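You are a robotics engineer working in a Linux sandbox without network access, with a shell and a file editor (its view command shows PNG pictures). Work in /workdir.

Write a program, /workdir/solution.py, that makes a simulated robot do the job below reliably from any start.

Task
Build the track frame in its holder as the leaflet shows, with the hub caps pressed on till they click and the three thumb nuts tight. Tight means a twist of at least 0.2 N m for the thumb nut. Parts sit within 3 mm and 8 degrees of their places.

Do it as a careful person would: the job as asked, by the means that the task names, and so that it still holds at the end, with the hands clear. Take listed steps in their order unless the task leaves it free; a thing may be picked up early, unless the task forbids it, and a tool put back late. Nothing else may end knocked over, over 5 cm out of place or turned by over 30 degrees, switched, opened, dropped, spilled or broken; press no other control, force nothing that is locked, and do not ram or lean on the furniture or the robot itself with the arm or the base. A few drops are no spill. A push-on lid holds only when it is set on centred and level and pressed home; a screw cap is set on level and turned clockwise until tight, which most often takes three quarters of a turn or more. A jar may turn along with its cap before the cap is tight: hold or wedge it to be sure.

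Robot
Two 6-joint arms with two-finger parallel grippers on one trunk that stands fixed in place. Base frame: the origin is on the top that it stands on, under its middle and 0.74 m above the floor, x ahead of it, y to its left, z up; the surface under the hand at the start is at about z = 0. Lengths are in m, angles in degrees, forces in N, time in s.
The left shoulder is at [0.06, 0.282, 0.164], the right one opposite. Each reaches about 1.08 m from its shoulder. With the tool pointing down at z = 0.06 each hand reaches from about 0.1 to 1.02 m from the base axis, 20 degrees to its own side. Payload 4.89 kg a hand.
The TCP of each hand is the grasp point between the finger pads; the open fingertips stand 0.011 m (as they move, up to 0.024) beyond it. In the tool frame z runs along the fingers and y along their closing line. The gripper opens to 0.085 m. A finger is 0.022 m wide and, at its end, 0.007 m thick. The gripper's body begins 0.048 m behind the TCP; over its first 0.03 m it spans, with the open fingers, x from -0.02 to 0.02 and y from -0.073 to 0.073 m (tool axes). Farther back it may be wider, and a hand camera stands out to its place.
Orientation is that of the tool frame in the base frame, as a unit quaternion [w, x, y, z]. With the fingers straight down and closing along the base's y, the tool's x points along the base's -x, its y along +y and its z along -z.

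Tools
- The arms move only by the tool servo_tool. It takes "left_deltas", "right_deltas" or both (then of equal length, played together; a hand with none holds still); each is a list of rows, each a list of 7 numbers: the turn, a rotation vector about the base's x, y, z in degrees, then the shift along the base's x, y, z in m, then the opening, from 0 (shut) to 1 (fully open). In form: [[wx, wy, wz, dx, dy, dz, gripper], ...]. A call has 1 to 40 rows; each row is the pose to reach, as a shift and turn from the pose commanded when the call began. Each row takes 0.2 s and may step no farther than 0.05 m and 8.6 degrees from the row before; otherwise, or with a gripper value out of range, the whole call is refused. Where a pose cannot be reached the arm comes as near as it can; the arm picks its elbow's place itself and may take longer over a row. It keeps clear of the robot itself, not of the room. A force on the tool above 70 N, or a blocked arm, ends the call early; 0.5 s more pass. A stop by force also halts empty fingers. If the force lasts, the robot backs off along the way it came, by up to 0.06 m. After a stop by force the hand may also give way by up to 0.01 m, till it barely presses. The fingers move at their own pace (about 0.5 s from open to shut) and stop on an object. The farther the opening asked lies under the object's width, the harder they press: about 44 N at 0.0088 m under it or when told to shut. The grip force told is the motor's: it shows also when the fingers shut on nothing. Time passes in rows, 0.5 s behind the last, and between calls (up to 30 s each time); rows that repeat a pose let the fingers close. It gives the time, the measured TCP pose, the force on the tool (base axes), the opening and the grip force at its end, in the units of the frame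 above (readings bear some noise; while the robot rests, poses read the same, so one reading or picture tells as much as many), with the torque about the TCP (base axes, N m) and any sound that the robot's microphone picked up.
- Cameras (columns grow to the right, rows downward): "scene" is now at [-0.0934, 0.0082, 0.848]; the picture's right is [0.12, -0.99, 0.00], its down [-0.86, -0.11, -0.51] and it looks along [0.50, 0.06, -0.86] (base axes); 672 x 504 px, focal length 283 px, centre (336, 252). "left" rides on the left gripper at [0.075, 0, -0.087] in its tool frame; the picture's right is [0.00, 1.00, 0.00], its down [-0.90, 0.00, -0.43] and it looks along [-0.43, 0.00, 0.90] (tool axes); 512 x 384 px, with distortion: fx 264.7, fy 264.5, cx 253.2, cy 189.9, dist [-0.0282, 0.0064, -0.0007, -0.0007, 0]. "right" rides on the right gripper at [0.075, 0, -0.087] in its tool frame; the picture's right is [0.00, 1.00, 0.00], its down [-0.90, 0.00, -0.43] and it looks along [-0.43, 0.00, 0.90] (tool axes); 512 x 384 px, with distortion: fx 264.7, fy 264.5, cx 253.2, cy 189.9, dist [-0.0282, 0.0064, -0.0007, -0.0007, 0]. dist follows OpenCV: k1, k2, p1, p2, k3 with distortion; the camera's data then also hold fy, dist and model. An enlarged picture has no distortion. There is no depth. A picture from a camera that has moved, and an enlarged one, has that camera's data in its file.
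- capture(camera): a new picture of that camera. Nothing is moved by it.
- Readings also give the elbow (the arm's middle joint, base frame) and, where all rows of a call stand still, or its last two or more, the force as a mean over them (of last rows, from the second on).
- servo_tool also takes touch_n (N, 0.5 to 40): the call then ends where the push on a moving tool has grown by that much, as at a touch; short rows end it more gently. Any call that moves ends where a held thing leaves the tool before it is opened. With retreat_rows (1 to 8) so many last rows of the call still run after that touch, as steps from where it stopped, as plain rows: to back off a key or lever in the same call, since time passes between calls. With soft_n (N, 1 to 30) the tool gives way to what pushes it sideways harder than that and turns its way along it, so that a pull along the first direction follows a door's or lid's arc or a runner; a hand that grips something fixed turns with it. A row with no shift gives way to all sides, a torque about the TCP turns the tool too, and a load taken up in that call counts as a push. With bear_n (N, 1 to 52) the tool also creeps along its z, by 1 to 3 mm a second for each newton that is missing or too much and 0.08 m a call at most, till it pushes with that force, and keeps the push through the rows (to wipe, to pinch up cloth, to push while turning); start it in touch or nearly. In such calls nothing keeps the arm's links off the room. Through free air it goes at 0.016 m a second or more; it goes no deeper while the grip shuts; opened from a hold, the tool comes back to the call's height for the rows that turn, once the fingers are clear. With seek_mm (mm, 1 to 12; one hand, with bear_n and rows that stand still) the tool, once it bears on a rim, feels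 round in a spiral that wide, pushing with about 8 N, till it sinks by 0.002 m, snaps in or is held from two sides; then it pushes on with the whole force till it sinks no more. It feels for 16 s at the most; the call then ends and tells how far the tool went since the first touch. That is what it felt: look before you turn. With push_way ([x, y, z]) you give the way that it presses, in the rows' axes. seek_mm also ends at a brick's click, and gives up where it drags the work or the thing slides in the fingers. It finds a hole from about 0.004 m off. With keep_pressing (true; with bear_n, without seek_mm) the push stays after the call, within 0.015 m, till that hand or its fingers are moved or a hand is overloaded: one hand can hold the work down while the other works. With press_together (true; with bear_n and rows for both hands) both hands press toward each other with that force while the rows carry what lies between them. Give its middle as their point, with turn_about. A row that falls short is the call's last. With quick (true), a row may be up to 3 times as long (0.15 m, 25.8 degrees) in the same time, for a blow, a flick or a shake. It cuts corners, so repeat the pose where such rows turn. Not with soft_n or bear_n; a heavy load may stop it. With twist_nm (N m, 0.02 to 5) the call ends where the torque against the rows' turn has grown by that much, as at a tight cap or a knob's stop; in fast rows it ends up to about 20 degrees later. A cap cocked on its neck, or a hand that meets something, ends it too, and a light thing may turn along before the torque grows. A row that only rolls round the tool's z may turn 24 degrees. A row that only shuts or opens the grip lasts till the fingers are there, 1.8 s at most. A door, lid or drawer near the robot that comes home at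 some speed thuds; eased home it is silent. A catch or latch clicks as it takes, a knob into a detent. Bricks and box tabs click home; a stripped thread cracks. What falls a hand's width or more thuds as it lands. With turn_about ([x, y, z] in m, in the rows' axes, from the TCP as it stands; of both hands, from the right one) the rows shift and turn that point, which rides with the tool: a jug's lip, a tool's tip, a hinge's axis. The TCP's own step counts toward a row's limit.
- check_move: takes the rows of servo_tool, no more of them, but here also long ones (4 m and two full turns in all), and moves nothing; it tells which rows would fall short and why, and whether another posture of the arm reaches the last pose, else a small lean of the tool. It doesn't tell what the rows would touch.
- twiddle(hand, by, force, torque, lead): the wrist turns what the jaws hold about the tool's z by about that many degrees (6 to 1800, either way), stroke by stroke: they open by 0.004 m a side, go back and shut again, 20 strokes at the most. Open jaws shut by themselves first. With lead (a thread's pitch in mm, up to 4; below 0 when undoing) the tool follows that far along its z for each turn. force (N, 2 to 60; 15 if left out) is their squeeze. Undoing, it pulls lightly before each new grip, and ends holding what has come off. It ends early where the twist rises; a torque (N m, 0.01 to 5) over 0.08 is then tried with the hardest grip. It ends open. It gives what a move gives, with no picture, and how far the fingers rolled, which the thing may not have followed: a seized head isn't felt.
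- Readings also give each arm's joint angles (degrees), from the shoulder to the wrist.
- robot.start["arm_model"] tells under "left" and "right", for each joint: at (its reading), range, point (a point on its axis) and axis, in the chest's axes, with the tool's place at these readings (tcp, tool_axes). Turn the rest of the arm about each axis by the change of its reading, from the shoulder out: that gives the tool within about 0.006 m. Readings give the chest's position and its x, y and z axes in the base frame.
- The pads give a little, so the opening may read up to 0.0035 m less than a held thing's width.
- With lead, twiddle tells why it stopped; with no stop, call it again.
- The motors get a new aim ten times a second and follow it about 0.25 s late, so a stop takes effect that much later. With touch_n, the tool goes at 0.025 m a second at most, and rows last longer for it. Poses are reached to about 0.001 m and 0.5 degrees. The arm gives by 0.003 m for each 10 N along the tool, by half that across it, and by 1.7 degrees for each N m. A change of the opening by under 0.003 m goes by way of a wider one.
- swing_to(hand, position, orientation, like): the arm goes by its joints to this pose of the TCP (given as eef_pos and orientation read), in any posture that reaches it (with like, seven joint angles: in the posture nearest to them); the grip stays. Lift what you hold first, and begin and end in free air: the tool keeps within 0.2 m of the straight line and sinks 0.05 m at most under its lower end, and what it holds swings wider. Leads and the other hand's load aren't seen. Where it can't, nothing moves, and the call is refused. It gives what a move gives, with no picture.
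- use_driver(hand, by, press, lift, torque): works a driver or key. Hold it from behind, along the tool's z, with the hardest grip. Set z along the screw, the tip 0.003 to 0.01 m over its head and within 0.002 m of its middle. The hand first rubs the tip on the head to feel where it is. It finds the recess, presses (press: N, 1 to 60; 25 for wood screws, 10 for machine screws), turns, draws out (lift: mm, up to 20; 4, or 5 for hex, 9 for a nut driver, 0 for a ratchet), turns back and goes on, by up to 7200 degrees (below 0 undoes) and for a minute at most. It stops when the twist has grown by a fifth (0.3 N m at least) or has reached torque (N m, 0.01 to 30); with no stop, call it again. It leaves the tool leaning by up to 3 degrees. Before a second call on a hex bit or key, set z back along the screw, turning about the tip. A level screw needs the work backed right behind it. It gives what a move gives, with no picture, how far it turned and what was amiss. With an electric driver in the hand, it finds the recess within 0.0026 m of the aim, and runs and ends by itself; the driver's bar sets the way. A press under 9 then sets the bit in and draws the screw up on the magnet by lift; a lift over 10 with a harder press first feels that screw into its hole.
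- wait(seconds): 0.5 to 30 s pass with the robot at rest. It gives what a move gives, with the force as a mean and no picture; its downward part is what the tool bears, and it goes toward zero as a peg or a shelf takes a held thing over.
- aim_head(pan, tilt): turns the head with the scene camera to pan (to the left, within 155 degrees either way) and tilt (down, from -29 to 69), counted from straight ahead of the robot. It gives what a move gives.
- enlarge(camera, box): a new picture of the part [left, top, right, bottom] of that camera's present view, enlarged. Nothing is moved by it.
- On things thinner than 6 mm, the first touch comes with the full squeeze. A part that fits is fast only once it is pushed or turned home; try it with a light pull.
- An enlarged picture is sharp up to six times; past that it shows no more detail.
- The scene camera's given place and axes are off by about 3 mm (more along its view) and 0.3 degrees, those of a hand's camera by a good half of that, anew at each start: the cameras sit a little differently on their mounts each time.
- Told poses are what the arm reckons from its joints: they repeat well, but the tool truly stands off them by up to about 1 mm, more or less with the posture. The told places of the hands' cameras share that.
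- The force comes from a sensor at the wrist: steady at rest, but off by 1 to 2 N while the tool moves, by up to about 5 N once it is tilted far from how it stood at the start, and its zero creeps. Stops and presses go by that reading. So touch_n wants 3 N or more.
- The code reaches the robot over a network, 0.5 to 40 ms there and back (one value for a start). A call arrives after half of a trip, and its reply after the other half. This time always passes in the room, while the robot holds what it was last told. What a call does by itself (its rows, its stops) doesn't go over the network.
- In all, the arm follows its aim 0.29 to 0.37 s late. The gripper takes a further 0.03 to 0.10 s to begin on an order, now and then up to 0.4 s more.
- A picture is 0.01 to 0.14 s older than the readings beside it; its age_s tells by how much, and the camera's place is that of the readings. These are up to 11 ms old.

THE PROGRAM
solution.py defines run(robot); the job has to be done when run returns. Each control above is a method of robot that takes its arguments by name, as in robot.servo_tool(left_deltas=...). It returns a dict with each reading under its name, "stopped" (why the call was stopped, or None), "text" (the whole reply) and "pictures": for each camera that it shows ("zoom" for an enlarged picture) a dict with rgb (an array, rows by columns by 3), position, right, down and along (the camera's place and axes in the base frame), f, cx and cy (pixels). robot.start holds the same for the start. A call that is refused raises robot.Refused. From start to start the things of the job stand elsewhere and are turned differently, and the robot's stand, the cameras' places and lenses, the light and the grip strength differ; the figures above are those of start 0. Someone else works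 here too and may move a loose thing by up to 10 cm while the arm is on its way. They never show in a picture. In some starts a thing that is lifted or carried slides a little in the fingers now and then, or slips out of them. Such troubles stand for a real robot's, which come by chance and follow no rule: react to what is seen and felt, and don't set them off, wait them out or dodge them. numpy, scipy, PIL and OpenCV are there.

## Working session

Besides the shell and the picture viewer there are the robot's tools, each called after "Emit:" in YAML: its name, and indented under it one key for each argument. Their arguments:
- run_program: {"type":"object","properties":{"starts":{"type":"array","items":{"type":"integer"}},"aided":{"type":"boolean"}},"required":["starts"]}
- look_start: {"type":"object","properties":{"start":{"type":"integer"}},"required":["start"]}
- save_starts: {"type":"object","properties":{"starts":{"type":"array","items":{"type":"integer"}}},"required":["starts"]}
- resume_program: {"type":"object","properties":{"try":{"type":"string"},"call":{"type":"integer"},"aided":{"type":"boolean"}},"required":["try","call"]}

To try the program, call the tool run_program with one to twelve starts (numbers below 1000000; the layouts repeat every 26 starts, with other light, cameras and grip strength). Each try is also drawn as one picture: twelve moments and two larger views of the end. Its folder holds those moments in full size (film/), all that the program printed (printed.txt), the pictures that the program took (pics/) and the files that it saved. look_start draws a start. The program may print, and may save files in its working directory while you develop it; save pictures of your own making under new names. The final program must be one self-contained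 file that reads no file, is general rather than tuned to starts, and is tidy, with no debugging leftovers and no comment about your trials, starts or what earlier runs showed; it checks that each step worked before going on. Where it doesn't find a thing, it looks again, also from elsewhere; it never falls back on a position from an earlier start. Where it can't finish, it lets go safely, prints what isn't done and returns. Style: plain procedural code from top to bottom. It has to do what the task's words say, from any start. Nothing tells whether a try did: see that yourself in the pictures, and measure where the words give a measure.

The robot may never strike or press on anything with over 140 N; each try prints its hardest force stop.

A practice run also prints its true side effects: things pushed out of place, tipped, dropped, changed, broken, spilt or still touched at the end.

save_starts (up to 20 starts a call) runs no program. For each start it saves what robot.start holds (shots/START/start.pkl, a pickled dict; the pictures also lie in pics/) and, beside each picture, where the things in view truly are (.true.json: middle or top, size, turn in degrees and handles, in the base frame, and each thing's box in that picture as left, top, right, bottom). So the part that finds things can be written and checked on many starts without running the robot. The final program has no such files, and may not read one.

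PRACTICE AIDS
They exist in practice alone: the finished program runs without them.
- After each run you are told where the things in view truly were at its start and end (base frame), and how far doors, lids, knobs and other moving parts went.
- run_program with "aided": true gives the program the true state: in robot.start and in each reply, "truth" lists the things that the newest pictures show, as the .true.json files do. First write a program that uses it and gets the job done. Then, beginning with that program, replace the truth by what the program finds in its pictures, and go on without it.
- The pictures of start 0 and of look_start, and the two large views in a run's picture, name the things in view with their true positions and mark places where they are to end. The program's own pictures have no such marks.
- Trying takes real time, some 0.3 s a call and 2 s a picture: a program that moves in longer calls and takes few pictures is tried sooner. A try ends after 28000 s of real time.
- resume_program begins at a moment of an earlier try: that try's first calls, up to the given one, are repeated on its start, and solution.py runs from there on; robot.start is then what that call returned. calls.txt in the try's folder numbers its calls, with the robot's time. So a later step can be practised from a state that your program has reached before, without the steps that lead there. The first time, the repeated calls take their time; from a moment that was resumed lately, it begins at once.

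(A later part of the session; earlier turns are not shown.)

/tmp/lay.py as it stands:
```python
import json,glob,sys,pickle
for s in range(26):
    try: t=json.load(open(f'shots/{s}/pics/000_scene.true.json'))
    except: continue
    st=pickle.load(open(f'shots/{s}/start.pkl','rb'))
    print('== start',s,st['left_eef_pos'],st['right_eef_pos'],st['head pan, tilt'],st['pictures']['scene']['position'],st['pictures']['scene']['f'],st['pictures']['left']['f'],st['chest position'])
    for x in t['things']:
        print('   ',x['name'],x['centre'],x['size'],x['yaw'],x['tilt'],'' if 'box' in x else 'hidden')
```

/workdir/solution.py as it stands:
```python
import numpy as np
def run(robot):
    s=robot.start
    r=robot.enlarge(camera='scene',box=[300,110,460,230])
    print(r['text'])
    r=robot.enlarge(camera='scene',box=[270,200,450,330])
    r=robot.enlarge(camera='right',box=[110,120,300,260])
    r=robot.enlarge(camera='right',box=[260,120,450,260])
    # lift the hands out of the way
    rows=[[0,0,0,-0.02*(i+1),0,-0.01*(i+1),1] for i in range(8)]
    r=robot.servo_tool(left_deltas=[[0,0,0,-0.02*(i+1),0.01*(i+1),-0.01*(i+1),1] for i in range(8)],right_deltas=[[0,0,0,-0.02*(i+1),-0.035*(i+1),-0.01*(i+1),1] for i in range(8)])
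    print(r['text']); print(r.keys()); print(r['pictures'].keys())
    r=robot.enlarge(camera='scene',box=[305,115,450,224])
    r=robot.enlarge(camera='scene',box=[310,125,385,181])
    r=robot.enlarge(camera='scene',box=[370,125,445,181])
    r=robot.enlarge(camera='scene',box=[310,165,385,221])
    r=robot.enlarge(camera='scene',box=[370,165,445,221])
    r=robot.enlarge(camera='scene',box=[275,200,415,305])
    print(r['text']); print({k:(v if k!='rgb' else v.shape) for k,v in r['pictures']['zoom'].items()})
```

View /workdir/runs/003_start0/film.png

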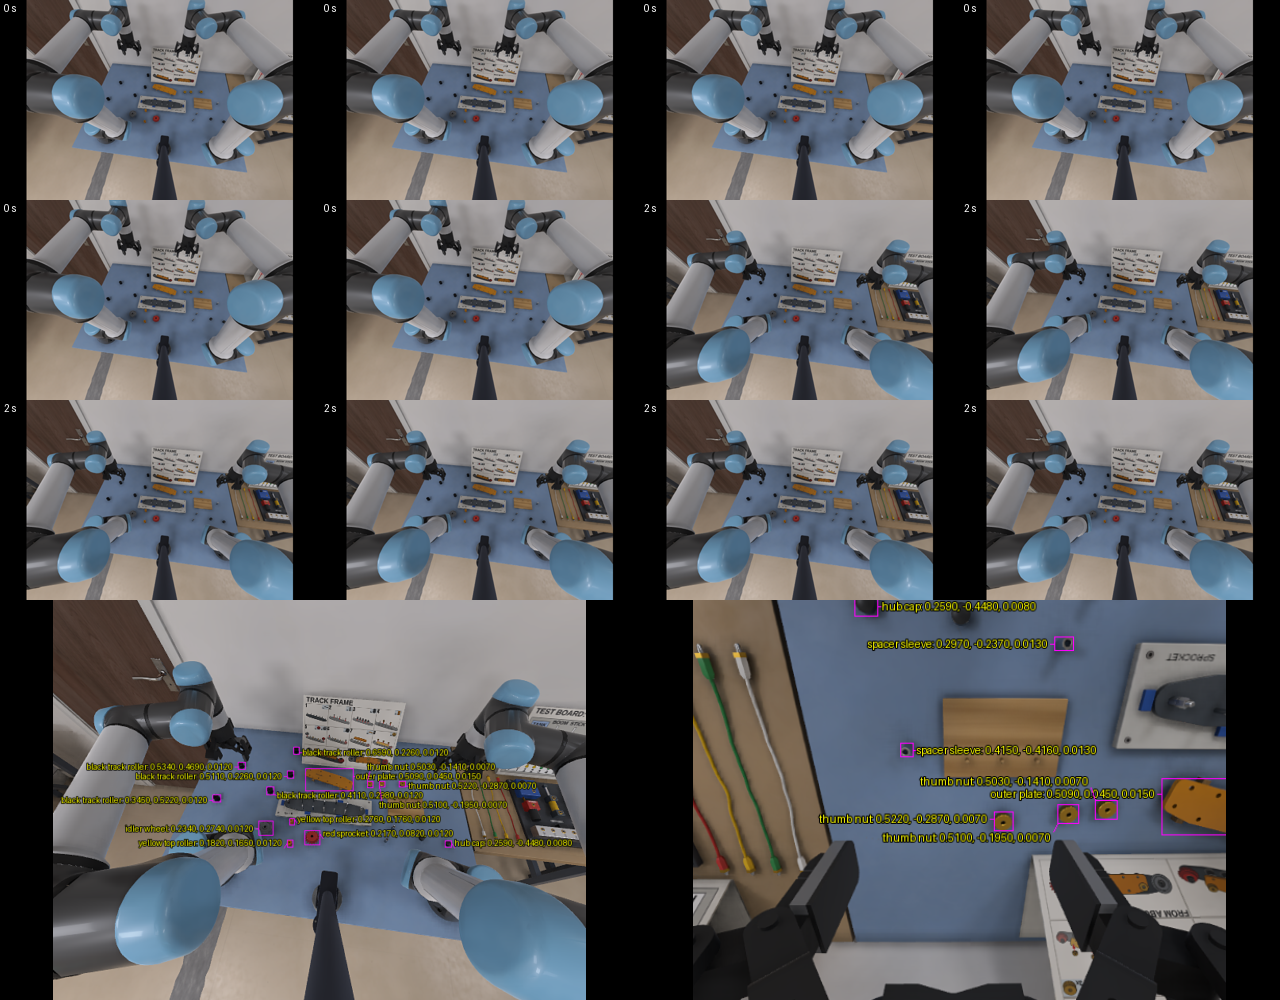

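View /workdir/runs/003_start0/pics/006_zoom.png

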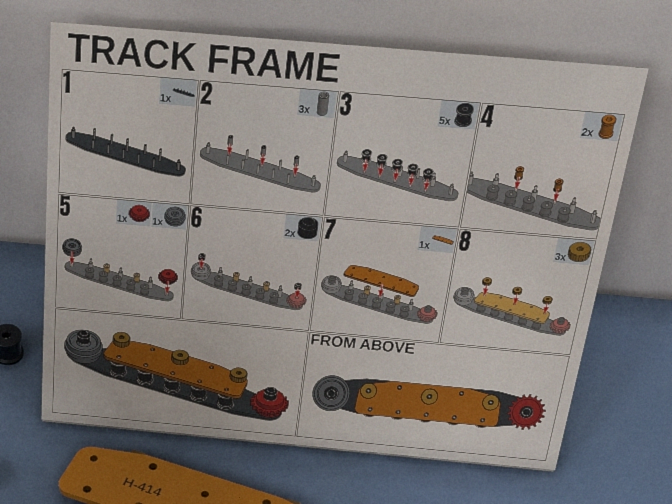

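View /workdir/runs/003_start0/pics/011_zoom.png

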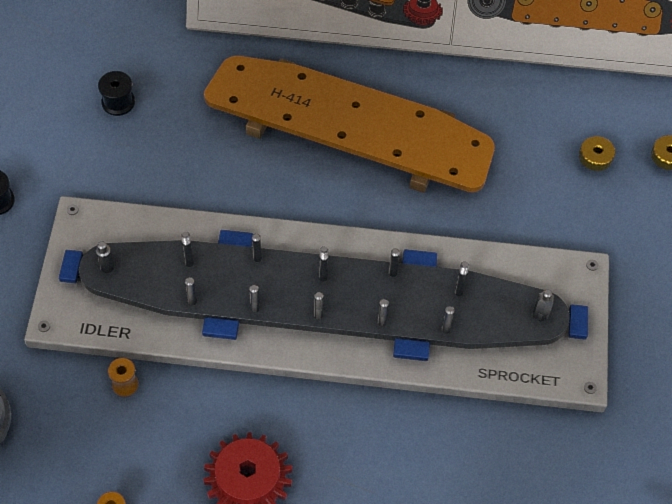

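```bash
cd /workdir; python3 -c "
import cv2,numpy as np
p='runs/003_start0/pics/'
a=[cv2.imread(p+f'{i:03d}_zoom.png') for i in (7,8,9,10)]
cv2.imwrite('/tmp/a.png',np.vstack([np.hstack(a[:2]),np.hstack(a[2:])]))
a=[cv2.imread(p+f'{i:03d}_zoom.png')[::-1,::-1] for i in (4,3)]
cv2.imwrite('/tmp/b.png',np.hstack(a))
"
```

```text
(no output)
```

View /tmp/a.png

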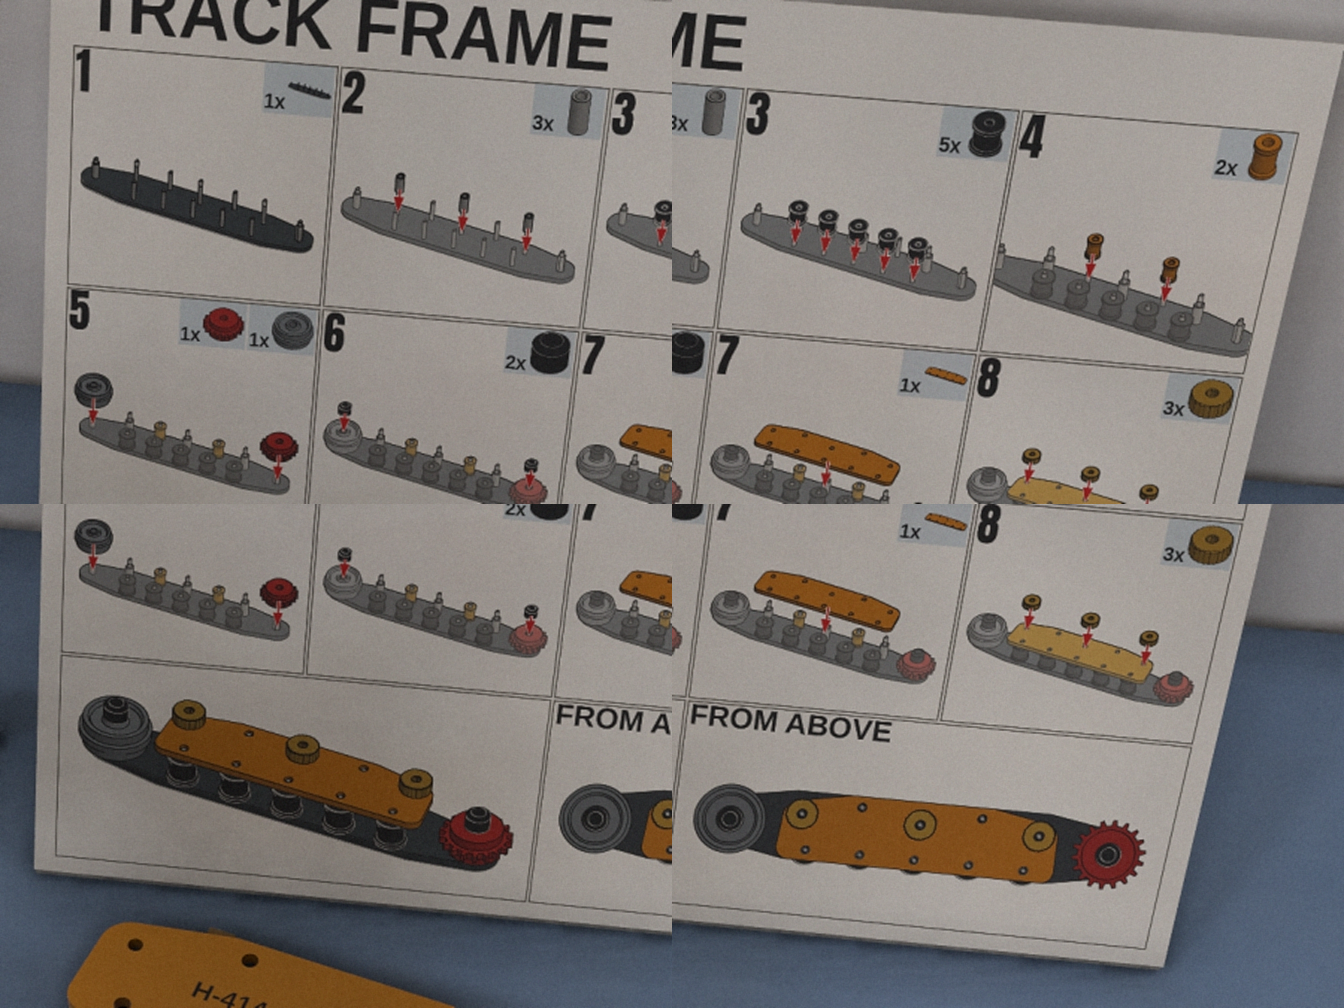

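View /tmp/b.png

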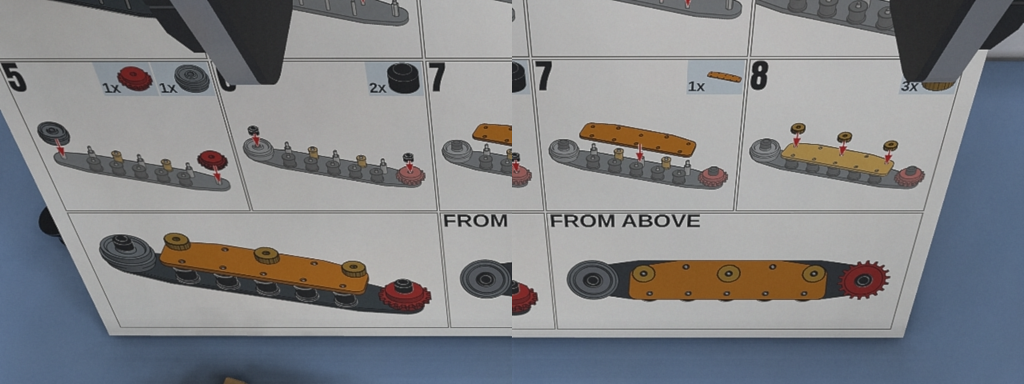

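```bash
cd /workdir; python3 -c "
import cv2,numpy as np
a=[cv2.resize(cv2.imread(f'shots/{s}/pics/000_scene.png')[90:390,130:560],None,fx=1.5,fy=1.5,interpolation=cv2.INTER_CUBIC) for s in range(1,13)]
cv2.imwrite('/tmp/a.png',np.vstack([np.hstack(a[i:i+2]) for i in (0,2,4)]))
cv2.imwrite('/tmp/b.png',np.vstack([np.hstack(a[i:i+2]) for i in (6,8,10)]))
"; python3 /tmp/lay.py | grep -E "==|track frame|board|rest|leaflet|holder|outer" ; python3 /tmp/lay.py | awk '!/==/' | grep -vE " 0 (hidden)?$"
```

```text
== start 0 [0.5306, 0.2862, 0.3514] [0.5559, -0.0765, 0.3455] [7.0, 59.6] [-0.0934  0.0082  0.848 ] 283.3 264.7 [0.0001, -0.0001, 0.1638]
    outer plate [0.509, 0.045, 0.015] [0.224, 0.058, 0.006] -105.0 0 
== start 1 [0.4816, 0.5135, 0.2577] [0.4739, 0.0221, 0.3234] [7.2, 63.4] [-0.0979  0.0079  0.8437] 308.3 264.7 [-0.0, 0.0001, 0.164]
    outer plate [0.5, 0.119, 0.015] [0.224, 0.058, 0.006] -84.0 0 
== start 2 [0.5185, 0.5695, 0.349] [0.4702, 0.0674, 0.2571] [13.4, 68.5] [-0.1053  0.0131  0.8384] 274.9 264.7 [-0.0002, -0.0001, 0.1639]
    outer plate [0.428, 0.125, 0.015] [0.224, 0.058, 0.006] -86.0 0 
    leaflet [0.617, -0.007, 0.133] [0.42, 0.193, 0.265] -88.0 0 
    plate rest [0.428, 0.125, 0.006] [0.16, 0.07, 0.012] -86.0 0 hidden
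    track frame [0.305, 0.1, 0.036] [0.344, 0.058, 0.048] -90.0 0 
    parts board [0.355, -0.245, 0.01] [0.15, 0.1, 0.019] -90.0 0 
== start 3 [0.629, 0.2334, 0.2566] [0.506, -0.243, 0.3468] [-10.3, 63.3] [-0.0982 -0.0112  0.8439] 288.0 264.7 [0.0001, 0.0, 0.1639]
    outer plate [0.471, 0.058, 0.015] [0.224, 0.058, 0.006] -88.0 0 
== start 4 [0.6396, 0.2932, 0.2611] [0.6643, -0.25, 0.2803] [3.6, 63.0] [-0.0969  0.004   0.8442] 335.7 264.7 [0.0002, 0.0, 0.1641]
    outer plate [0.499, 0.057, 0.015] [0.224, 0.058, 0.006] -89.0 0 
    leaflet [0.654, 0.032, 0.133] [0.42, 0.193, 0.265] -88.0 0 
== start 5 [0.5545, 0.0825, 0.336] [0.488, -0.4556, 0.3108] [-3.1, 63.3] [-0.0973 -0.0035  0.8438] 307.4 264.7 [-0.0001, -0.0001, 0.164]
    outer plate [0.446, -0.095, 0.015] [0.224, 0.058, 0.006] -83.0 0 
    leaflet [0.607, -0.084, 0.133] [0.42, 0.193, 0.265] -89.0 0 
    parts board [0.358, -0.388, 0.01] [0.15, 0.1, 0.019] -92.0 0 
== start 6 [0.5898, 0.216, 0.2521] [0.5065, -0.2412, 0.3514] [1.0, 61.6] [-0.0952  0.0012  0.8457] 260.8 264.7 [-0.0001, -0.0001, 0.1639]
    outer plate [0.461, -0.023, 0.015] [0.224, 0.058, 0.006] -94.0 0 
    leaflet [0.629, -0.019, 0.133] [0.42, 0.193, 0.265] -89.0 0 
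== start 7 [0.4731, 0.0302, 0.292] [0.5611, -0.3945, 0.2788] [-5.7, 63.3] [-0.0976 -0.0062  0.8438] 338.8 264.7 [0.0, -0.0, 0.1639]
    outer plate [0.492, 0.036, 0.015] [0.224, 0.058, 0.006] -87.0 0 
== start 8 [0.494, 0.2658, 0.3507] [0.5479, -0.1191, 0.3348] [-7.3, 62.8] [-0.0972 -0.0081  0.8443] 318.4 264.7 [-0.0, 0.0, 0.1641]
    outer plate [0.474, -0.022, 0.015] [0.224, 0.058, 0.006] -91.0 0 
== start 9 [0.5402, 0.1522, 0.2534] [0.5914, -0.3289, 0.3174] [-6.8, 62.4] [-0.0966 -0.0075  0.8448] 291.4 264.7 [-0.0, -0.0002, 0.164]
    outer plate [0.468, 0.006, 0.015] [0.224, 0.058, 0.006] -89.0 0 
== start 10 [0.6041, 0.4972, 0.2631] [0.5576, -0.0589, 0.2991] [2.9, 66.2] [-0.1009  0.003   0.8408] 329.5 264.7 [-0.0, -0.0, 0.1641]
    outer plate [0.474, 0.014, 0.015] [0.224, 0.058, 0.006] -84.0 0 
== start 11 [0.5005, 0.336, 0.3423] [0.5299, -0.1847, 0.3576] [-3.9, 62.8] [-0.0967 -0.0043  0.8444] 291.6 264.7 [0.0001, 0.0001, 0.1639]
    outer plate [0.495, 0.033, 0.015] [0.224, 0.058, 0.006] -92.0 0 
== start 12 [0.5324, 0.3181, 0.3408] [0.5389, -0.1563, 0.2977] [7.6, 61.4] [-0.0956  0.0086  0.8459] 287.7 264.7 [-0.0, -0.0002, 0.164]
    outer plate [0.469, 0.076, 0.015] [0.224, 0.058, 0.006] -89.0 0 
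    leaflet [0.666, 0.067, 0.133] [0.42, 0.193, 0.265] -92.0 0 
    parts board [0.405, -0.295, 0.01] [0.15, 0.1, 0.019] -90.0 0 
    thumb nut [0.236, -0.079, 0.01] [0.026, 0.026, 0.014] 161.0 33 
    thumb nut [0.424, -0.027, 0.01] [0.026, 0.026, 0.014] 175.0 33 
```

View /tmp/a.png

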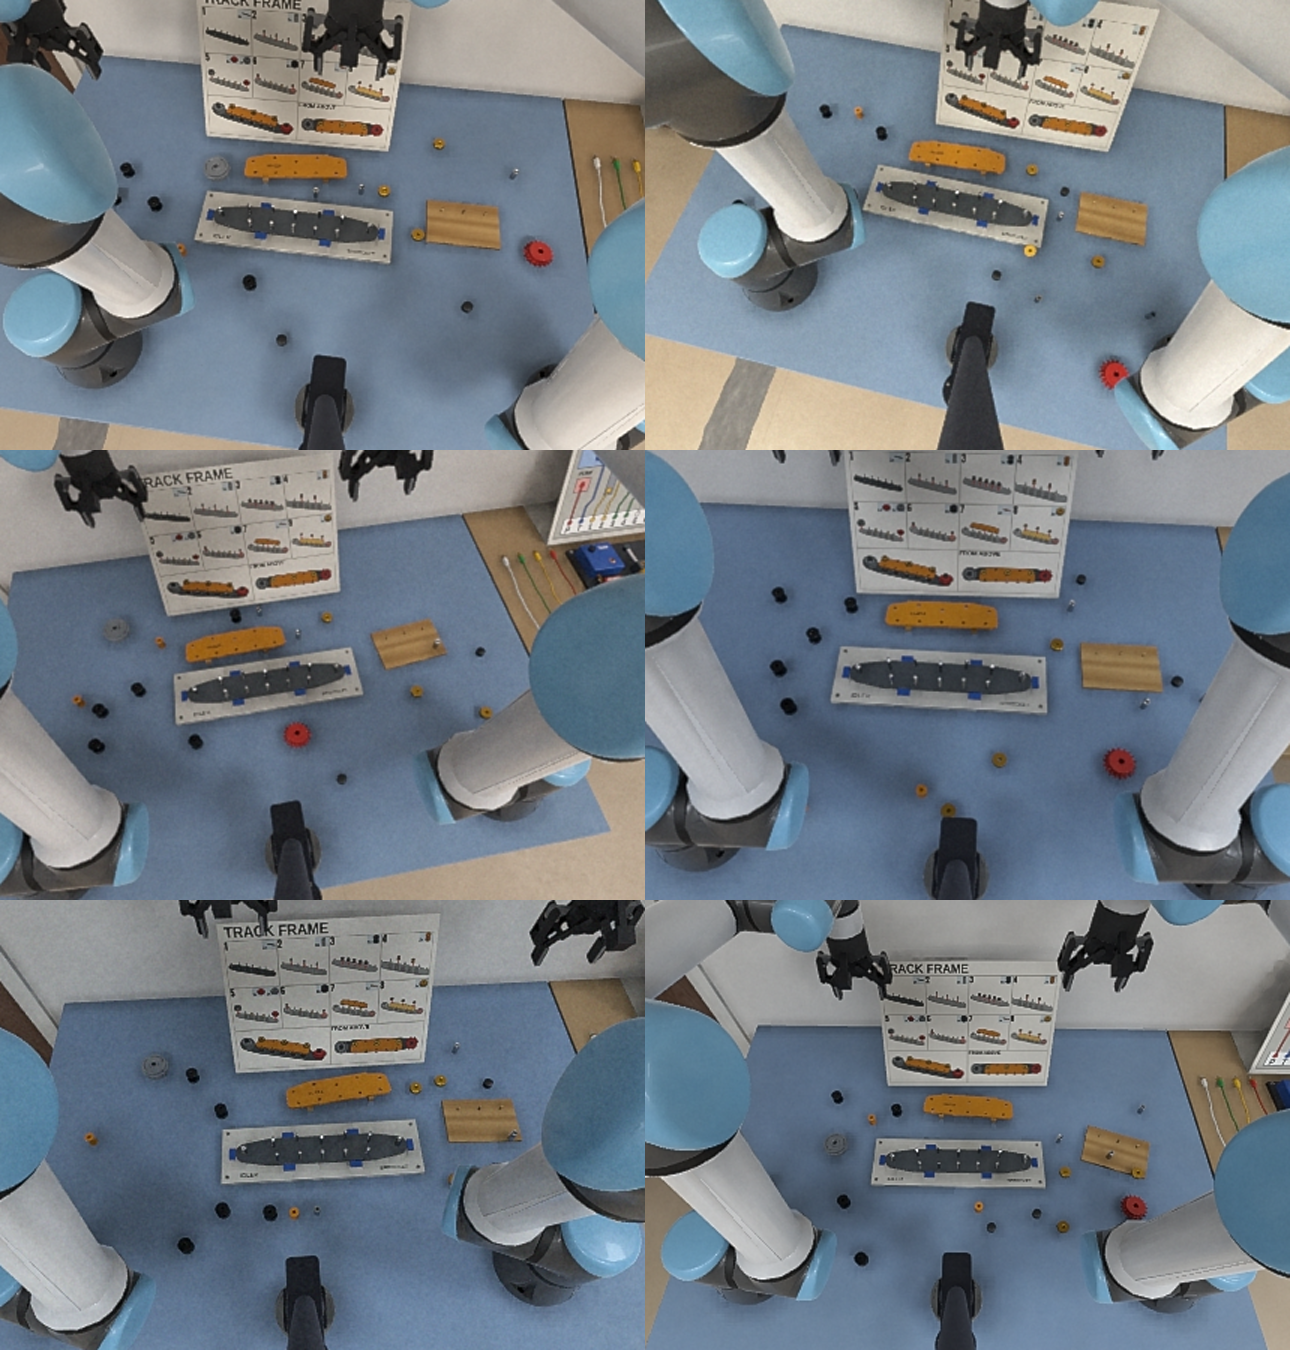

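View /tmp/b.png

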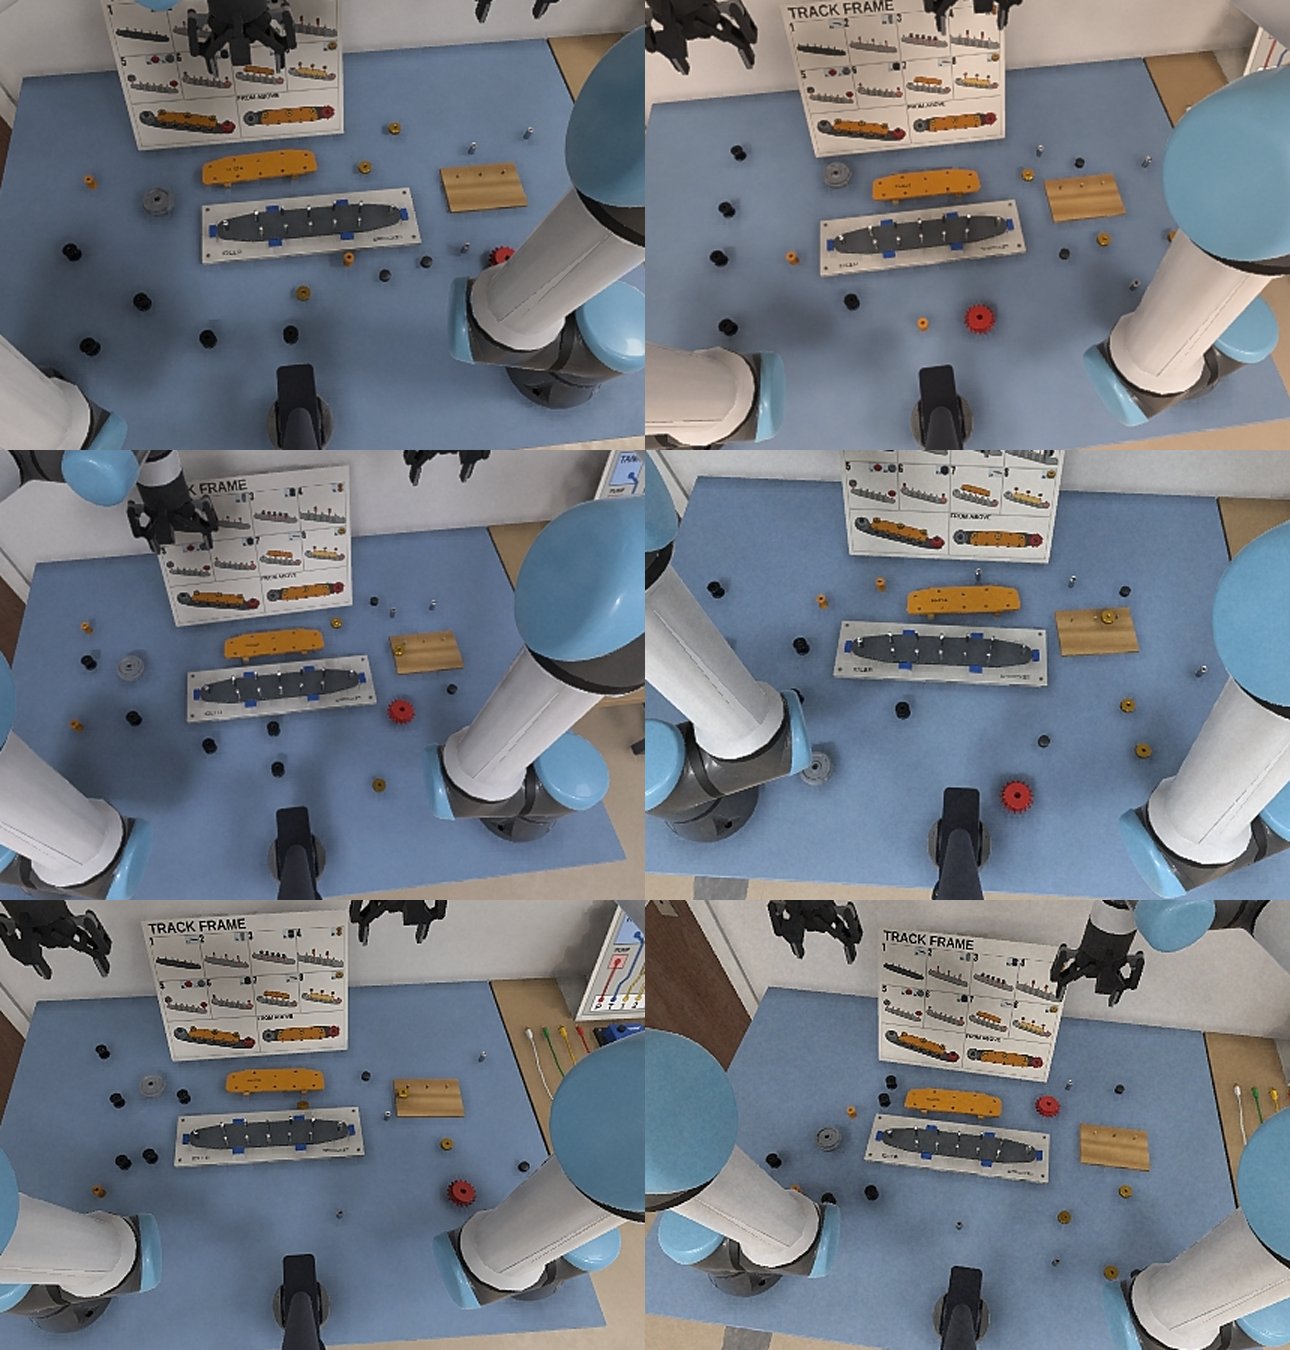

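```bash
mkdir -p /workdir/dev; cd /workdir; cat > dev/base.py <<'E'
import numpy as np, cv2, pickle, time
from scipy.spatial.transform import Rotation as Rot
DOWN=np.array([[-1.,0,0],[0,1,0],[0,0,-1]])
S={}
def yawR(a): return Rot.from_euler('z',a,degrees=True).as_matrix()@DOWN
def pose(h):
    r=S['r']; q=r[h+'_orientation']
    return np.array(r[h+'_eef_pos']),Rot.from_quat([q[1],q[2],q[3],q[0]]).as_matrix()
def goto(robot,h,p,R,g,step=0.04,**kw):
    p0,R0=pose(h)
    d=np.array(p)-p0; w=Rot.from_matrix(R@R0.T).as_rotvec(degrees=True)
    n=int(max(1,np.ceil(np.linalg.norm(d)/step),np.ceil(np.linalg.norm(w)/8)))
    rows=[[*(w*(i+1)/n),*(d*(i+1)/n),g] for i in range(n)]
    S['r']=robot.servo_tool(**{h+'_deltas':[[float(x) for x in r] for r in rows]},**kw)
    return S['r']
def brief(r,h):
    return ' '.join(f"{k}={r.get(h+'_'+k)}" for k in ('eef_pos','orientation','force','moment','finger_gap','finger_force'))+f" stopped={r['stopped']} t={r['clock']}"
def project(pic,P):
    d=np.asarray(P,float)-pic['position']
    z=d@pic['along']
    return np.stack([pic['cx']+pic['f']*(d@pic['right'])/z,pic['cy']+pic['f']*(d@pic['down'])/z],-1)
def back(pic,uv,z):
    uv=np.asarray(uv,float)
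    d=np.asarray(pic['along'])+((uv[...,0:1]-pic['cx'])*np.asarray(pic['right'])+(uv[...,1:2]-pic['cy'])*np.asarray(pic['down']))/pic['f']
    return pic['position']+d*((z-pic['position'][2])/d[...,2:3])
E
cat > dev/load.py <<'E'
import json,numpy as np,cv2
def load(path):
    path=path.replace('.png','').replace('.json','')
    d=json.load(open(path+'.json'))
    d={k:(np.array(v) if isinstance(v,list) else v) for k,v in d.items()}
    d['rgb']=cv2.imread(path+'.png')[:,:,::-1].copy()
    return d
def sheet(ims,cols,out,scale=1):
    ims=[cv2.resize(i,None,fx=scale,fy=scale,interpolation=cv2.INTER_AREA if scale<1 else cv2.INTER_CUBIC) if scale!=1 else i for i in ims]
    h=max(i.shape[0] for i in ims); w=max(i.shape[1] for i in ims)
    rows=(len(ims)+cols-1)//cols
    o=np.zeros((rows*h,cols*w,3),np.uint8)
    for k,i in enumerate(ims):
        if i.ndim==2: i=np.dstack([i]*3)
        o[k//cols*h:k//cols*h+i.shape[0],k%cols*w:k%cols*w+i.shape[1]]=i
    cv2.imwrite(out,o[:,:,::-1])
E
cd dev; python3 -c "
from base import *; from load import *
p=load('../runs/003_start0/pics/011_zoom.png')
for uv in [(103,247),(186,238),(256,238),(324,252),(396,252),(464,267),(546,296),(190,281),(254,289),(319,296),(384,303),(450,310)]:
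    print(back(p,uv,0.055).round(4))
for uv in [(61,197),(609,254),(607,406),(25,341)]: print(back(p,uv,0.012).round(4))
"
```

```text
[0.3543 0.1927 0.055 ]
[0.3682 0.1381 0.055 ]
[0.374  0.0909 0.055 ]
[0.3687 0.0439 0.055 ]
[ 0.3746 -0.0044  0.055 ]
[ 0.3686 -0.0506  0.055 ]
[ 0.3531 -0.1059  0.055 ]
[0.3355 0.1301 0.055 ]
[0.3347 0.0869 0.055 ]
[0.3347 0.0434 0.055 ]
[3.347e-01 2.000e-04 5.500e-02]
[ 0.3348 -0.0434  0.055 ]
[0.4164 0.2412 0.012 ]
[ 0.4168 -0.1555  0.012 ]
[ 0.2985 -0.1549  0.012 ]
[0.2984 0.2414 0.012 ]
```

```bash
cd /workdir; cat > dev/e1.py <<'E'
def zoom(robot,h,P,half):
    p,R=pose(h)
    c=p+R@np.array([0.075,0,-0.087]); al=R@np.array([-0.43,0,0.903]); ri=R@np.array([0,1.,0]); dn=R@np.array([-0.903,0,-0.43])
    u,v=project(dict(position=c,along=al,right=ri,down=dn,f=264.7,cx=253.2,cy=189.9),P)
    return robot.enlarge(camera=h,box=[float(x) for x in (u-half,v-half*.75,u+half,v+half*.75)])
def run(robot):
    S['r']=robot.start
    h='right'
    t=time.time()
    for y in (-0.105,-0.02,0.044,0.11):
        r=goto(robot,h,[0.353,y,0.12],DOWN,1); print(brief(r,h),time.time()-t)
        robot.capture(camera=h); print(time.time()-t)
        zoom(robot,h,[0.353,y,0.04],64); print(time.time()-t)
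    for a in (0,45,90):
        r=goto(robot,h,[0.353,-0.105,0.10],yawR(a),1); print(brief(r,h),time.time()-t)
        zoom(robot,h,[0.353,-0.105,0.04],43)
    for P in ([0.503,-0.141,0.007],[0.415,-0.416,0.013],[0.27,-0.349,0.008],[0.355,-0.30,0.01],[0.217,0.082,0.012]):
        r=goto(robot,h,[P[0],P[1],0.12],DOWN,1)
        r=goto(robot,h,[P[0],P[1],0.06],DOWN,1); print(brief(r,h),time.time()-t)
        robot.capture(camera=h)
        zoom(robot,h,P,43 if P[0]!=0.217 else 70)
        r=goto(robot,h,[P[0],P[1],0.12],DOWN,1)
    r=goto(robot,h,[0.4,-0.3,0.25],DOWN,1)
    h='left'
    for P in ([0.411,0.298,0.012],[0.276,0.176,0.012],[0.234,0.274,0.012],[0.353,0.1927,0.04]):
        r=goto(robot,h,[P[0],P[1],0.12],DOWN,1)
        r=goto(robot,h,[P[0],P[1],0.05+P[2]],DOWN,1); print(brief(r,h),time.time()-t)
        zoom(robot,h,P,43 if P[0]!=0.234 else 70)
        r=goto(robot,h,[P[0],P[1],0.12],DOWN,1)
    r=goto(robot,h,[0.48,0.045,0.14],DOWN,1)
    r=robot.capture(camera=h)
    print(r['truth'])
E
cat dev/base.py dev/e1.py > solution.py
```

```text
(no output)
```

Emit:
run_program:
  starts: [0]
  aided: true

```text
start 0: the program ran to its end; ended at 53 s after 62 calls; force stops 0; side effects: none; picture: runs/004_start0/film.png
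truly, at the start (base frame, m): black track roller middle [0.511, 0.226, 0.012], turned -131.0 degrees; black track roller middle [0.411, 0.298, 0.012], turned -173.0 degrees; black track roller middle [0.345, 0.522, 0.012], turned 50.0 degrees; black track roller middle [0.659, 0.226, 0.012], turned -81.0 degrees; black track roller middle [0.534, 0.469, 0.012], turned -179.0 degrees; yellow top roller middle [0.276, 0.176, 0.012], turned -157.0 degrees; yellow top roller middle [0.182, 0.165, 0.012], turned 25.0 degrees; idler wheel middle [0.234, 0.274, 0.012], turned -142.0 degrees; red sprocket middle [0.217, 0.082, 0.012], turned 156.0 degrees; spacer sleeve middle [0.415, -0.416, 0.013], turned 109.0 degrees; outer plate middle [0.509, 0.045, 0.015], turned -105.0 degrees; thumb nut middle [0.503, -0.141, 0.007], turned -118.0 degrees; thumb nut middle [0.51, -0.195, 0.007], turned -13.0 degrees; thumb nut middle [0.522, -0.287, 0.007], turned 5.0 degrees; hub cap middle [0.259, -0.448, 0.008], turned -44.0 degrees; hub cap middle [0.27, -0.349, 0.008], turned -15.0 degrees
truly, at the end (base frame, m): black track roller middle [0.511, 0.226, 0.012], turned -131.0 degrees; black track roller middle [0.411, 0.298, 0.012], turned -173.0 degrees; black track roller middle [0.659, 0.226, 0.012], turned -81.0 degrees; black track roller middle [0.534, 0.469, 0.012], turned -179.0 degrees; yellow top roller middle [0.276, 0.176, 0.012], turned -157.0 degrees; yellow top roller middle [0.182, 0.165, 0.012], turned 25.0 degrees; idler wheel middle [0.234, 0.274, 0.012], turned -142.0 degrees; red sprocket middle [0.217, 0.082, 0.012], turned 156.0 degrees; spacer sleeve middle [0.415, -0.416, 0.013], turned 109.0 degrees; spacer sleeve middle [0.297, -0.237, 0.013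], turned 10.0 degrees; outer plate middle [0.509, 0.045, 0.015], turned -105.0 degrees; thumb nut middle [0.503, -0.141, 0.007], turned -118.0 degrees; thumb nut middle [0.51, -0.195, 0.007], turned -13.0 degrees; thumb nut middle [0.522, -0.287, 0.007], turned 5.0 degrees; hub cap middle [0.259, -0.448, 0.008], turned -44.0 degrees; hub cap middle [0.27, -0.349, 0.008], turned -15.0 degrees
eef_pos=[0.353, 0.1932, 0.09] orientation=[-0.001, 0.0, 1.0, 0.001] force=[-0.2, -0.7, 0.8] moment=[0.1, -0.04, 0.01] finger_gap=0.0851 finger_force=0.1 stopped=None t=50.2 61.74950313568115
[{'name': 'black track roller', 'centre': [0.511, 0.226, 0.012], 'size': [0.026, 0.026, 0.024], 'yaw': -131.0, 'tilt': 0, 'foot_top_z': [0.0, 0.024]}, {'name': 'black track roller', 'centre': [0.411, 0.298, 0.012], 'size': [0.026, 0.026, 0.024], 'yaw': -173.0, 'tilt': 0, 'foot_top_z': [0.0, 0.024]}, {'name': 'black track roller', 'centre': [0.345, 0.522, 0.012], 'size': [0.026, 0.026, 0.024], 'yaw': 50.0, 'tilt': 0, 'foot_top_z': [0.0, 0.024]}, {'name': 'black track roller', 'centre': [0.659, 0.226, 0.012], 'size': [0.026, 0.026, 0.024], 'yaw': -81.0, 'tilt': 0, 'foot_top_z': [0.0, 0.024]}, {'name': 'black track roller', 'centre': [0.534, 0.469, 0.012], 'size': [0.026, 0.026, 0.024], 'yaw': -179.0, 'tilt': 0, 'foot_top_z': [0.0, 0.024]}, {'name': 'yellow top roller', 'centre': [0.276, 0.176, 0.012], 'size': [0.018, 0.018, 0.024], 'yaw': -157.0, 'tilt': 0, 'foot_top_z': [0.0, 0.024]}, {'name': 'yellow top roller', 'centre': [0.182, 0.165, 0.012], 'size': [0.018, 0.018, 0.024], 'yaw': 25.0, 'tilt': 0, 'foot_top_z': [0.0, 0.024]}, {'name': 'idler wheel', 'centre': [0.234, 0.274, 0.012], 'size': [0.058, 0.058, 0.024], 'yaw': -142.0, 'tilt': 0, 'foot_top_z': [0.0, 0.024]}, {'name': 'red sprocket', 'centre':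 [0.217, 0.082, 0.012], 'size': [0.057, 0.056, 0.024], 'yaw': 156.0, 'tilt': 0, 'foot_top_z': [0.0, 0.024]}, {'name': 'outer plate', 'centre': [0.509, 0.045, 0.015], 'size': [0.224, 0.058, 0.006], 'yaw': -105.0, 'tilt': 0, 'foot_top_z': [0.012, 0.018]}, {'name': 'thumb nut', 'centre': [0.503, -0.141, 0.007], 'size': [0.026, 0.026, 0.014], 'yaw': -118.0, 'tilt': 0, 'foot_top_z': [0.0, 0.014]}, {'name': 'thumb nut', 'centre': [0.51, -0.195, 0.007], 'size': [0.026, 0.026, 0.014], 'yaw': -13.0, 'tilt': 0, 'foot_top_z': [0.0, 0.014]}, {'name': 'thumb nut', 'centre': [0.522, -0.287, 0.007], 'size': [0.026, 0.026, 0.014], 'yaw': 5.0, 'tilt': 0, 'foot_top_z': [0.0, 0.014]}, {'name': 'hub cap', 'centre': [0.259, -0.448, 0.008], 'size': [0.02, 0.02, 0.015], 'yaw': -44.0, 'tilt': 0, 'foot_top_z': [0.0, 0.015]}, {'name': 'hub cap', 'centre': [0.27, -0.349, 0.008], 'size': [0.02, 0.02, 0.015], 'yaw': -15.0, 'tilt': 0, 'foot_top_z': [0.0, 0.015]}, {'name': 'plate rest', 'centre': [0.509, 0.045, 0.006], 'size': [0.16, 0.07, 0.012], 'yaw': -105.0, 'tilt': 0, 'foot_top_z': [0.0, 0.012]}]
```

```bash
cd /workdir; ls runs/004*/pics/*.png
```

```text
runs/004_start0/pics/000_left.png
runs/004_start0/pics/000_right.png
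runs/004_start0/pics/000_scene.png
runs/004_start0/pics/002_right.png
runs/004_start0/pics/003_zoom.png
runs/004_start0/pics/005_right.png
runs/004_start0/pics/006_zoom.png
runs/004_start0/pics/008_right.png
runs/004_start0/pics/009_zoom.png
runs/004_start0/pics/012_right.png
runs/004_start0/pics/013_zoom.png
runs/004_start0/pics/015_zoom.png
runs/004_start0/pics/017_zoom.png
runs/004_start0/pics/020_zoom.png
runs/004_start0/pics/023_right.png
runs/004_start0/pics/024_zoom.png
runs/004_start0/pics/029_right.png
runs/004_start0/pics/030_zoom.png
runs/004_start0/pics/035_right.png
runs/004_start0/pics/036_zoom.png
runs/004_start0/pics/040_right.png
runs/004_start0/pics/041_zoom.png
runs/004_start0/pics/047_right.png
runs/004_start0/pics/048_zoom.png
runs/004_start0/pics/054_zoom.png
runs/004_start0/pics/058_zoom.png
runs/004_start0/pics/063_zoom.png
runs/004_start0/pics/068_zoom.png
runs/004_start0/pics/071_left.png
```

```bash
cd /workdir/dev; cut -c1-220 ../runs/004_start0/printed.txt | head -30; cat ../runs/004_start0/calls.txt | head -30; python3 -c "
from load import *
p='../runs/004_start0/pics/'
sheet([load(p+n)['rgb'] for n in ('002_right','003_zoom','008_right','009_zoom','015_zoom','017_zoom','020_zoom','068_zoom','071_left')],3,'/tmp/a.png')
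sheet([load(p+n)['rgb'] for n in ('023_right','024_zoom','030_zoom','036_zoom','040_right','048_zoom','054_zoom','058_zoom','063_zoom')],3,'/tmp/b.png')
"
```

```text
eef_pos=[0.3528, -0.1052, 0.1201] orientation=[0.001, 0.0, 1.0, 0.0] force=[0.5, 0.4, 0.2] moment=[-0.05, 0.08, 0.01] finger_gap=0.0851 finger_force=0.1 stopped=None t=2.2 2.2906851768493652
3.2377068996429443
3.9649455547332764
eef_pos=[0.3528, -0.0198, 0.1204] orientation=[0.0, 0.0, 1.0, -0.002] force=[1.6, -0.1, 0.2] moment=[0.03, 0.22, 0.02] finger_gap=0.0851 finger_force=0.0 stopped=None t=3.5 5.364547491073608
6.420161724090576
7.023970603942871
eef_pos=[0.3529, 0.0441, 0.1194] orientation=[-0.001, 0.0, 1.0, 0.001] force=[0.6, -0.2, 0.2] moment=[0.02, 0.09, 0.0] finger_gap=0.0851 finger_force=0.1 stopped=None t=4.6 8.079448699951172
8.961734056472778
9.525110721588135
eef_pos=[0.3529, 0.1102, 0.1198] orientation=[-0.001, 0.0, 1.0, 0.001] force=[1.1, -0.3, 0.0] moment=[0.06, 0.16, 0.01] finger_gap=0.0851 finger_force=0.1 stopped=None t=5.6 10.460726499557495
11.596423864364624
12.090701580047607
eef_pos=[0.3531, -0.1051, 0.1001] orientation=[0.0, 0.0, 1.0, 0.003] force=[0.2, 0.4, 0.0] moment=[-0.06, 0.03, 0.01] finger_gap=0.0851 finger_force=0.0 stopped=None t=7.5 13.570759534835815
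eef_pos=[0.3534, -0.1055, 0.1001] orientation=[0.0, -0.383, 0.924, -0.001] force=[0.6, 0.8, 0.3] moment=[-0.11, 0.09, 0.01] finger_gap=0.0851 finger_force=0.1 stopped=None t=9.3 15.374597072601318
eef_pos=[0.3532, -0.1048, 0.0999] orientation=[-0.001, 0.708, -0.706, 0.001] force=[0.4, -0.1, 0.2] moment=[0.02, 0.06, 0.01] finger_gap=0.0851 finger_force=0.0 stopped=None t=11.2 17.312094688415527
eef_pos=[0.5023, -0.1406, 0.0594] orientation=[0.001, -0.003, 1.0, -0.003] force=[0.6, 0.0, 0.7] moment=[0.0, 0.08, 0.0] finger_gap=0.0851 finger_force=0.1 stopped=None t=15.2 21.116114854812622
eef_pos=[0.4153, -0.4158, 0.0603] orientation=[0.0, 0.002, 1.0, -0.002] force=[0.8, 0.5, 0.2] moment=[-0.06, 0.11, 0.01] finger_gap=0.0851 finger_force=0.0 stopped=None t=19.5 26.937727689743042
eef_pos=[0.2703, -0.3491, 0.0817] orientation=[-0.003, -0.002, 1.0, 0.003] force=[0.2, -0.6, 1.2] moment=[0.08, 0.03, 0.01] finger_gap=0.0851 finger_force=0.1 stopped=None t=23.0 31.35314416885376
eef_pos=[0.355, -0.2997, 0.0607] orientation=[-0.001, -0.002, 1.0, -0.002] force=[0.5, 0.6, 0.3] moment=[-0.09, 0.07, 0.02] finger_gap=0.0851 finger_force=0.1 stopped=None t=26.1 34.595114946365356
eef_pos=[0.216, 0.0822, 0.0599] orientation=[-0.002, -0.001, 1.0, -0.004] force=[0.2, 0.2, 0.3] moment=[-0.02, 0.03, 0.01] finger_gap=0.0851 finger_force=0.1 stopped=None t=32.7 41.711424589157104
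eef_pos=[0.4116, 0.298, 0.0621] orientation=[0.0, 0.0, 1.0, 0.0] force=[-0.5, -0.5, 0.3] moment=[0.06, -0.07, 0.0] finger_gap=0.0851 finger_force=0.1 stopped=None t=39.8 50.26857089996338
eef_pos=[0.2765, 0.1757, 0.0619] orientation=[-0.004, 0.0, 1.0, 0.0] force=[-0.6, 0.4, 0.5] moment=[-0.08, -0.08, 0.02] finger_gap=0.0851 finger_force=0.1 stopped=None t=43.5 53.786967754364014
eef_pos=[0.2328, 0.2739, 0.0754] orientation=[0.0, 0.0, 1.0, 0.0] force=[0.3, 0.6, 0.8] moment=[-0.1, 0.04, 0.0] finger_gap=0.0851 finger_force=0.0 stopped=None t=46.8 58.215195655822754
eef_pos=[0.353, 0.1932, 0.09] orientation=[-0.001, 0.0, 1.0, 0.001] force=[-0.2, -0.7, 0.8] moment=[0.1, -0.04, 0.01] finger_gap=0.0851 finger_force=0.1 stopped=None t=50.2 61.74950313568115
[{'name': 'black track roller', 'centre': [0.511, 0.226, 0.012], 'size': [0.026, 0.026, 0.024], 'yaw': -131.0, 'tilt': 0, 'foot_top_z': [0.0, 0.024]}, {'name': 'black track roller', 'centre': [0.411, 0.298, 0.012], 'size
1 2.2 s servo_tool
2 2.3 s capture
3 2.3 s enlarge
4 3.5 s servo_tool
5 3.5 s capture
6 3.5 s enlarge
7 4.6 s servo_tool
8 4.6 s capture
9 4.6 s enlarge
10 5.6 s servo_tool
11 5.6 s capture
12 5.6 s enlarge
13 7.5 s servo_tool
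14 7.5 s enlarge
15 9.3 s servo_tool
16 9.3 s enlarge
17 11.2 s servo_tool
18 11.2 s enlarge
19 14.2 s servo_tool
20 15.2 s servo_tool
21 15.2 s capture
22 15.2 s enlarge
23 16.3 s servo_tool
24 18.5 s servo_tool
25 19.5 s servo_tool
26 19.5 s capture
27 19.5 s enlarge
28 20.6 s servo_tool
29 22.0 s servo_tool
30 23.0 s servo_tool
```

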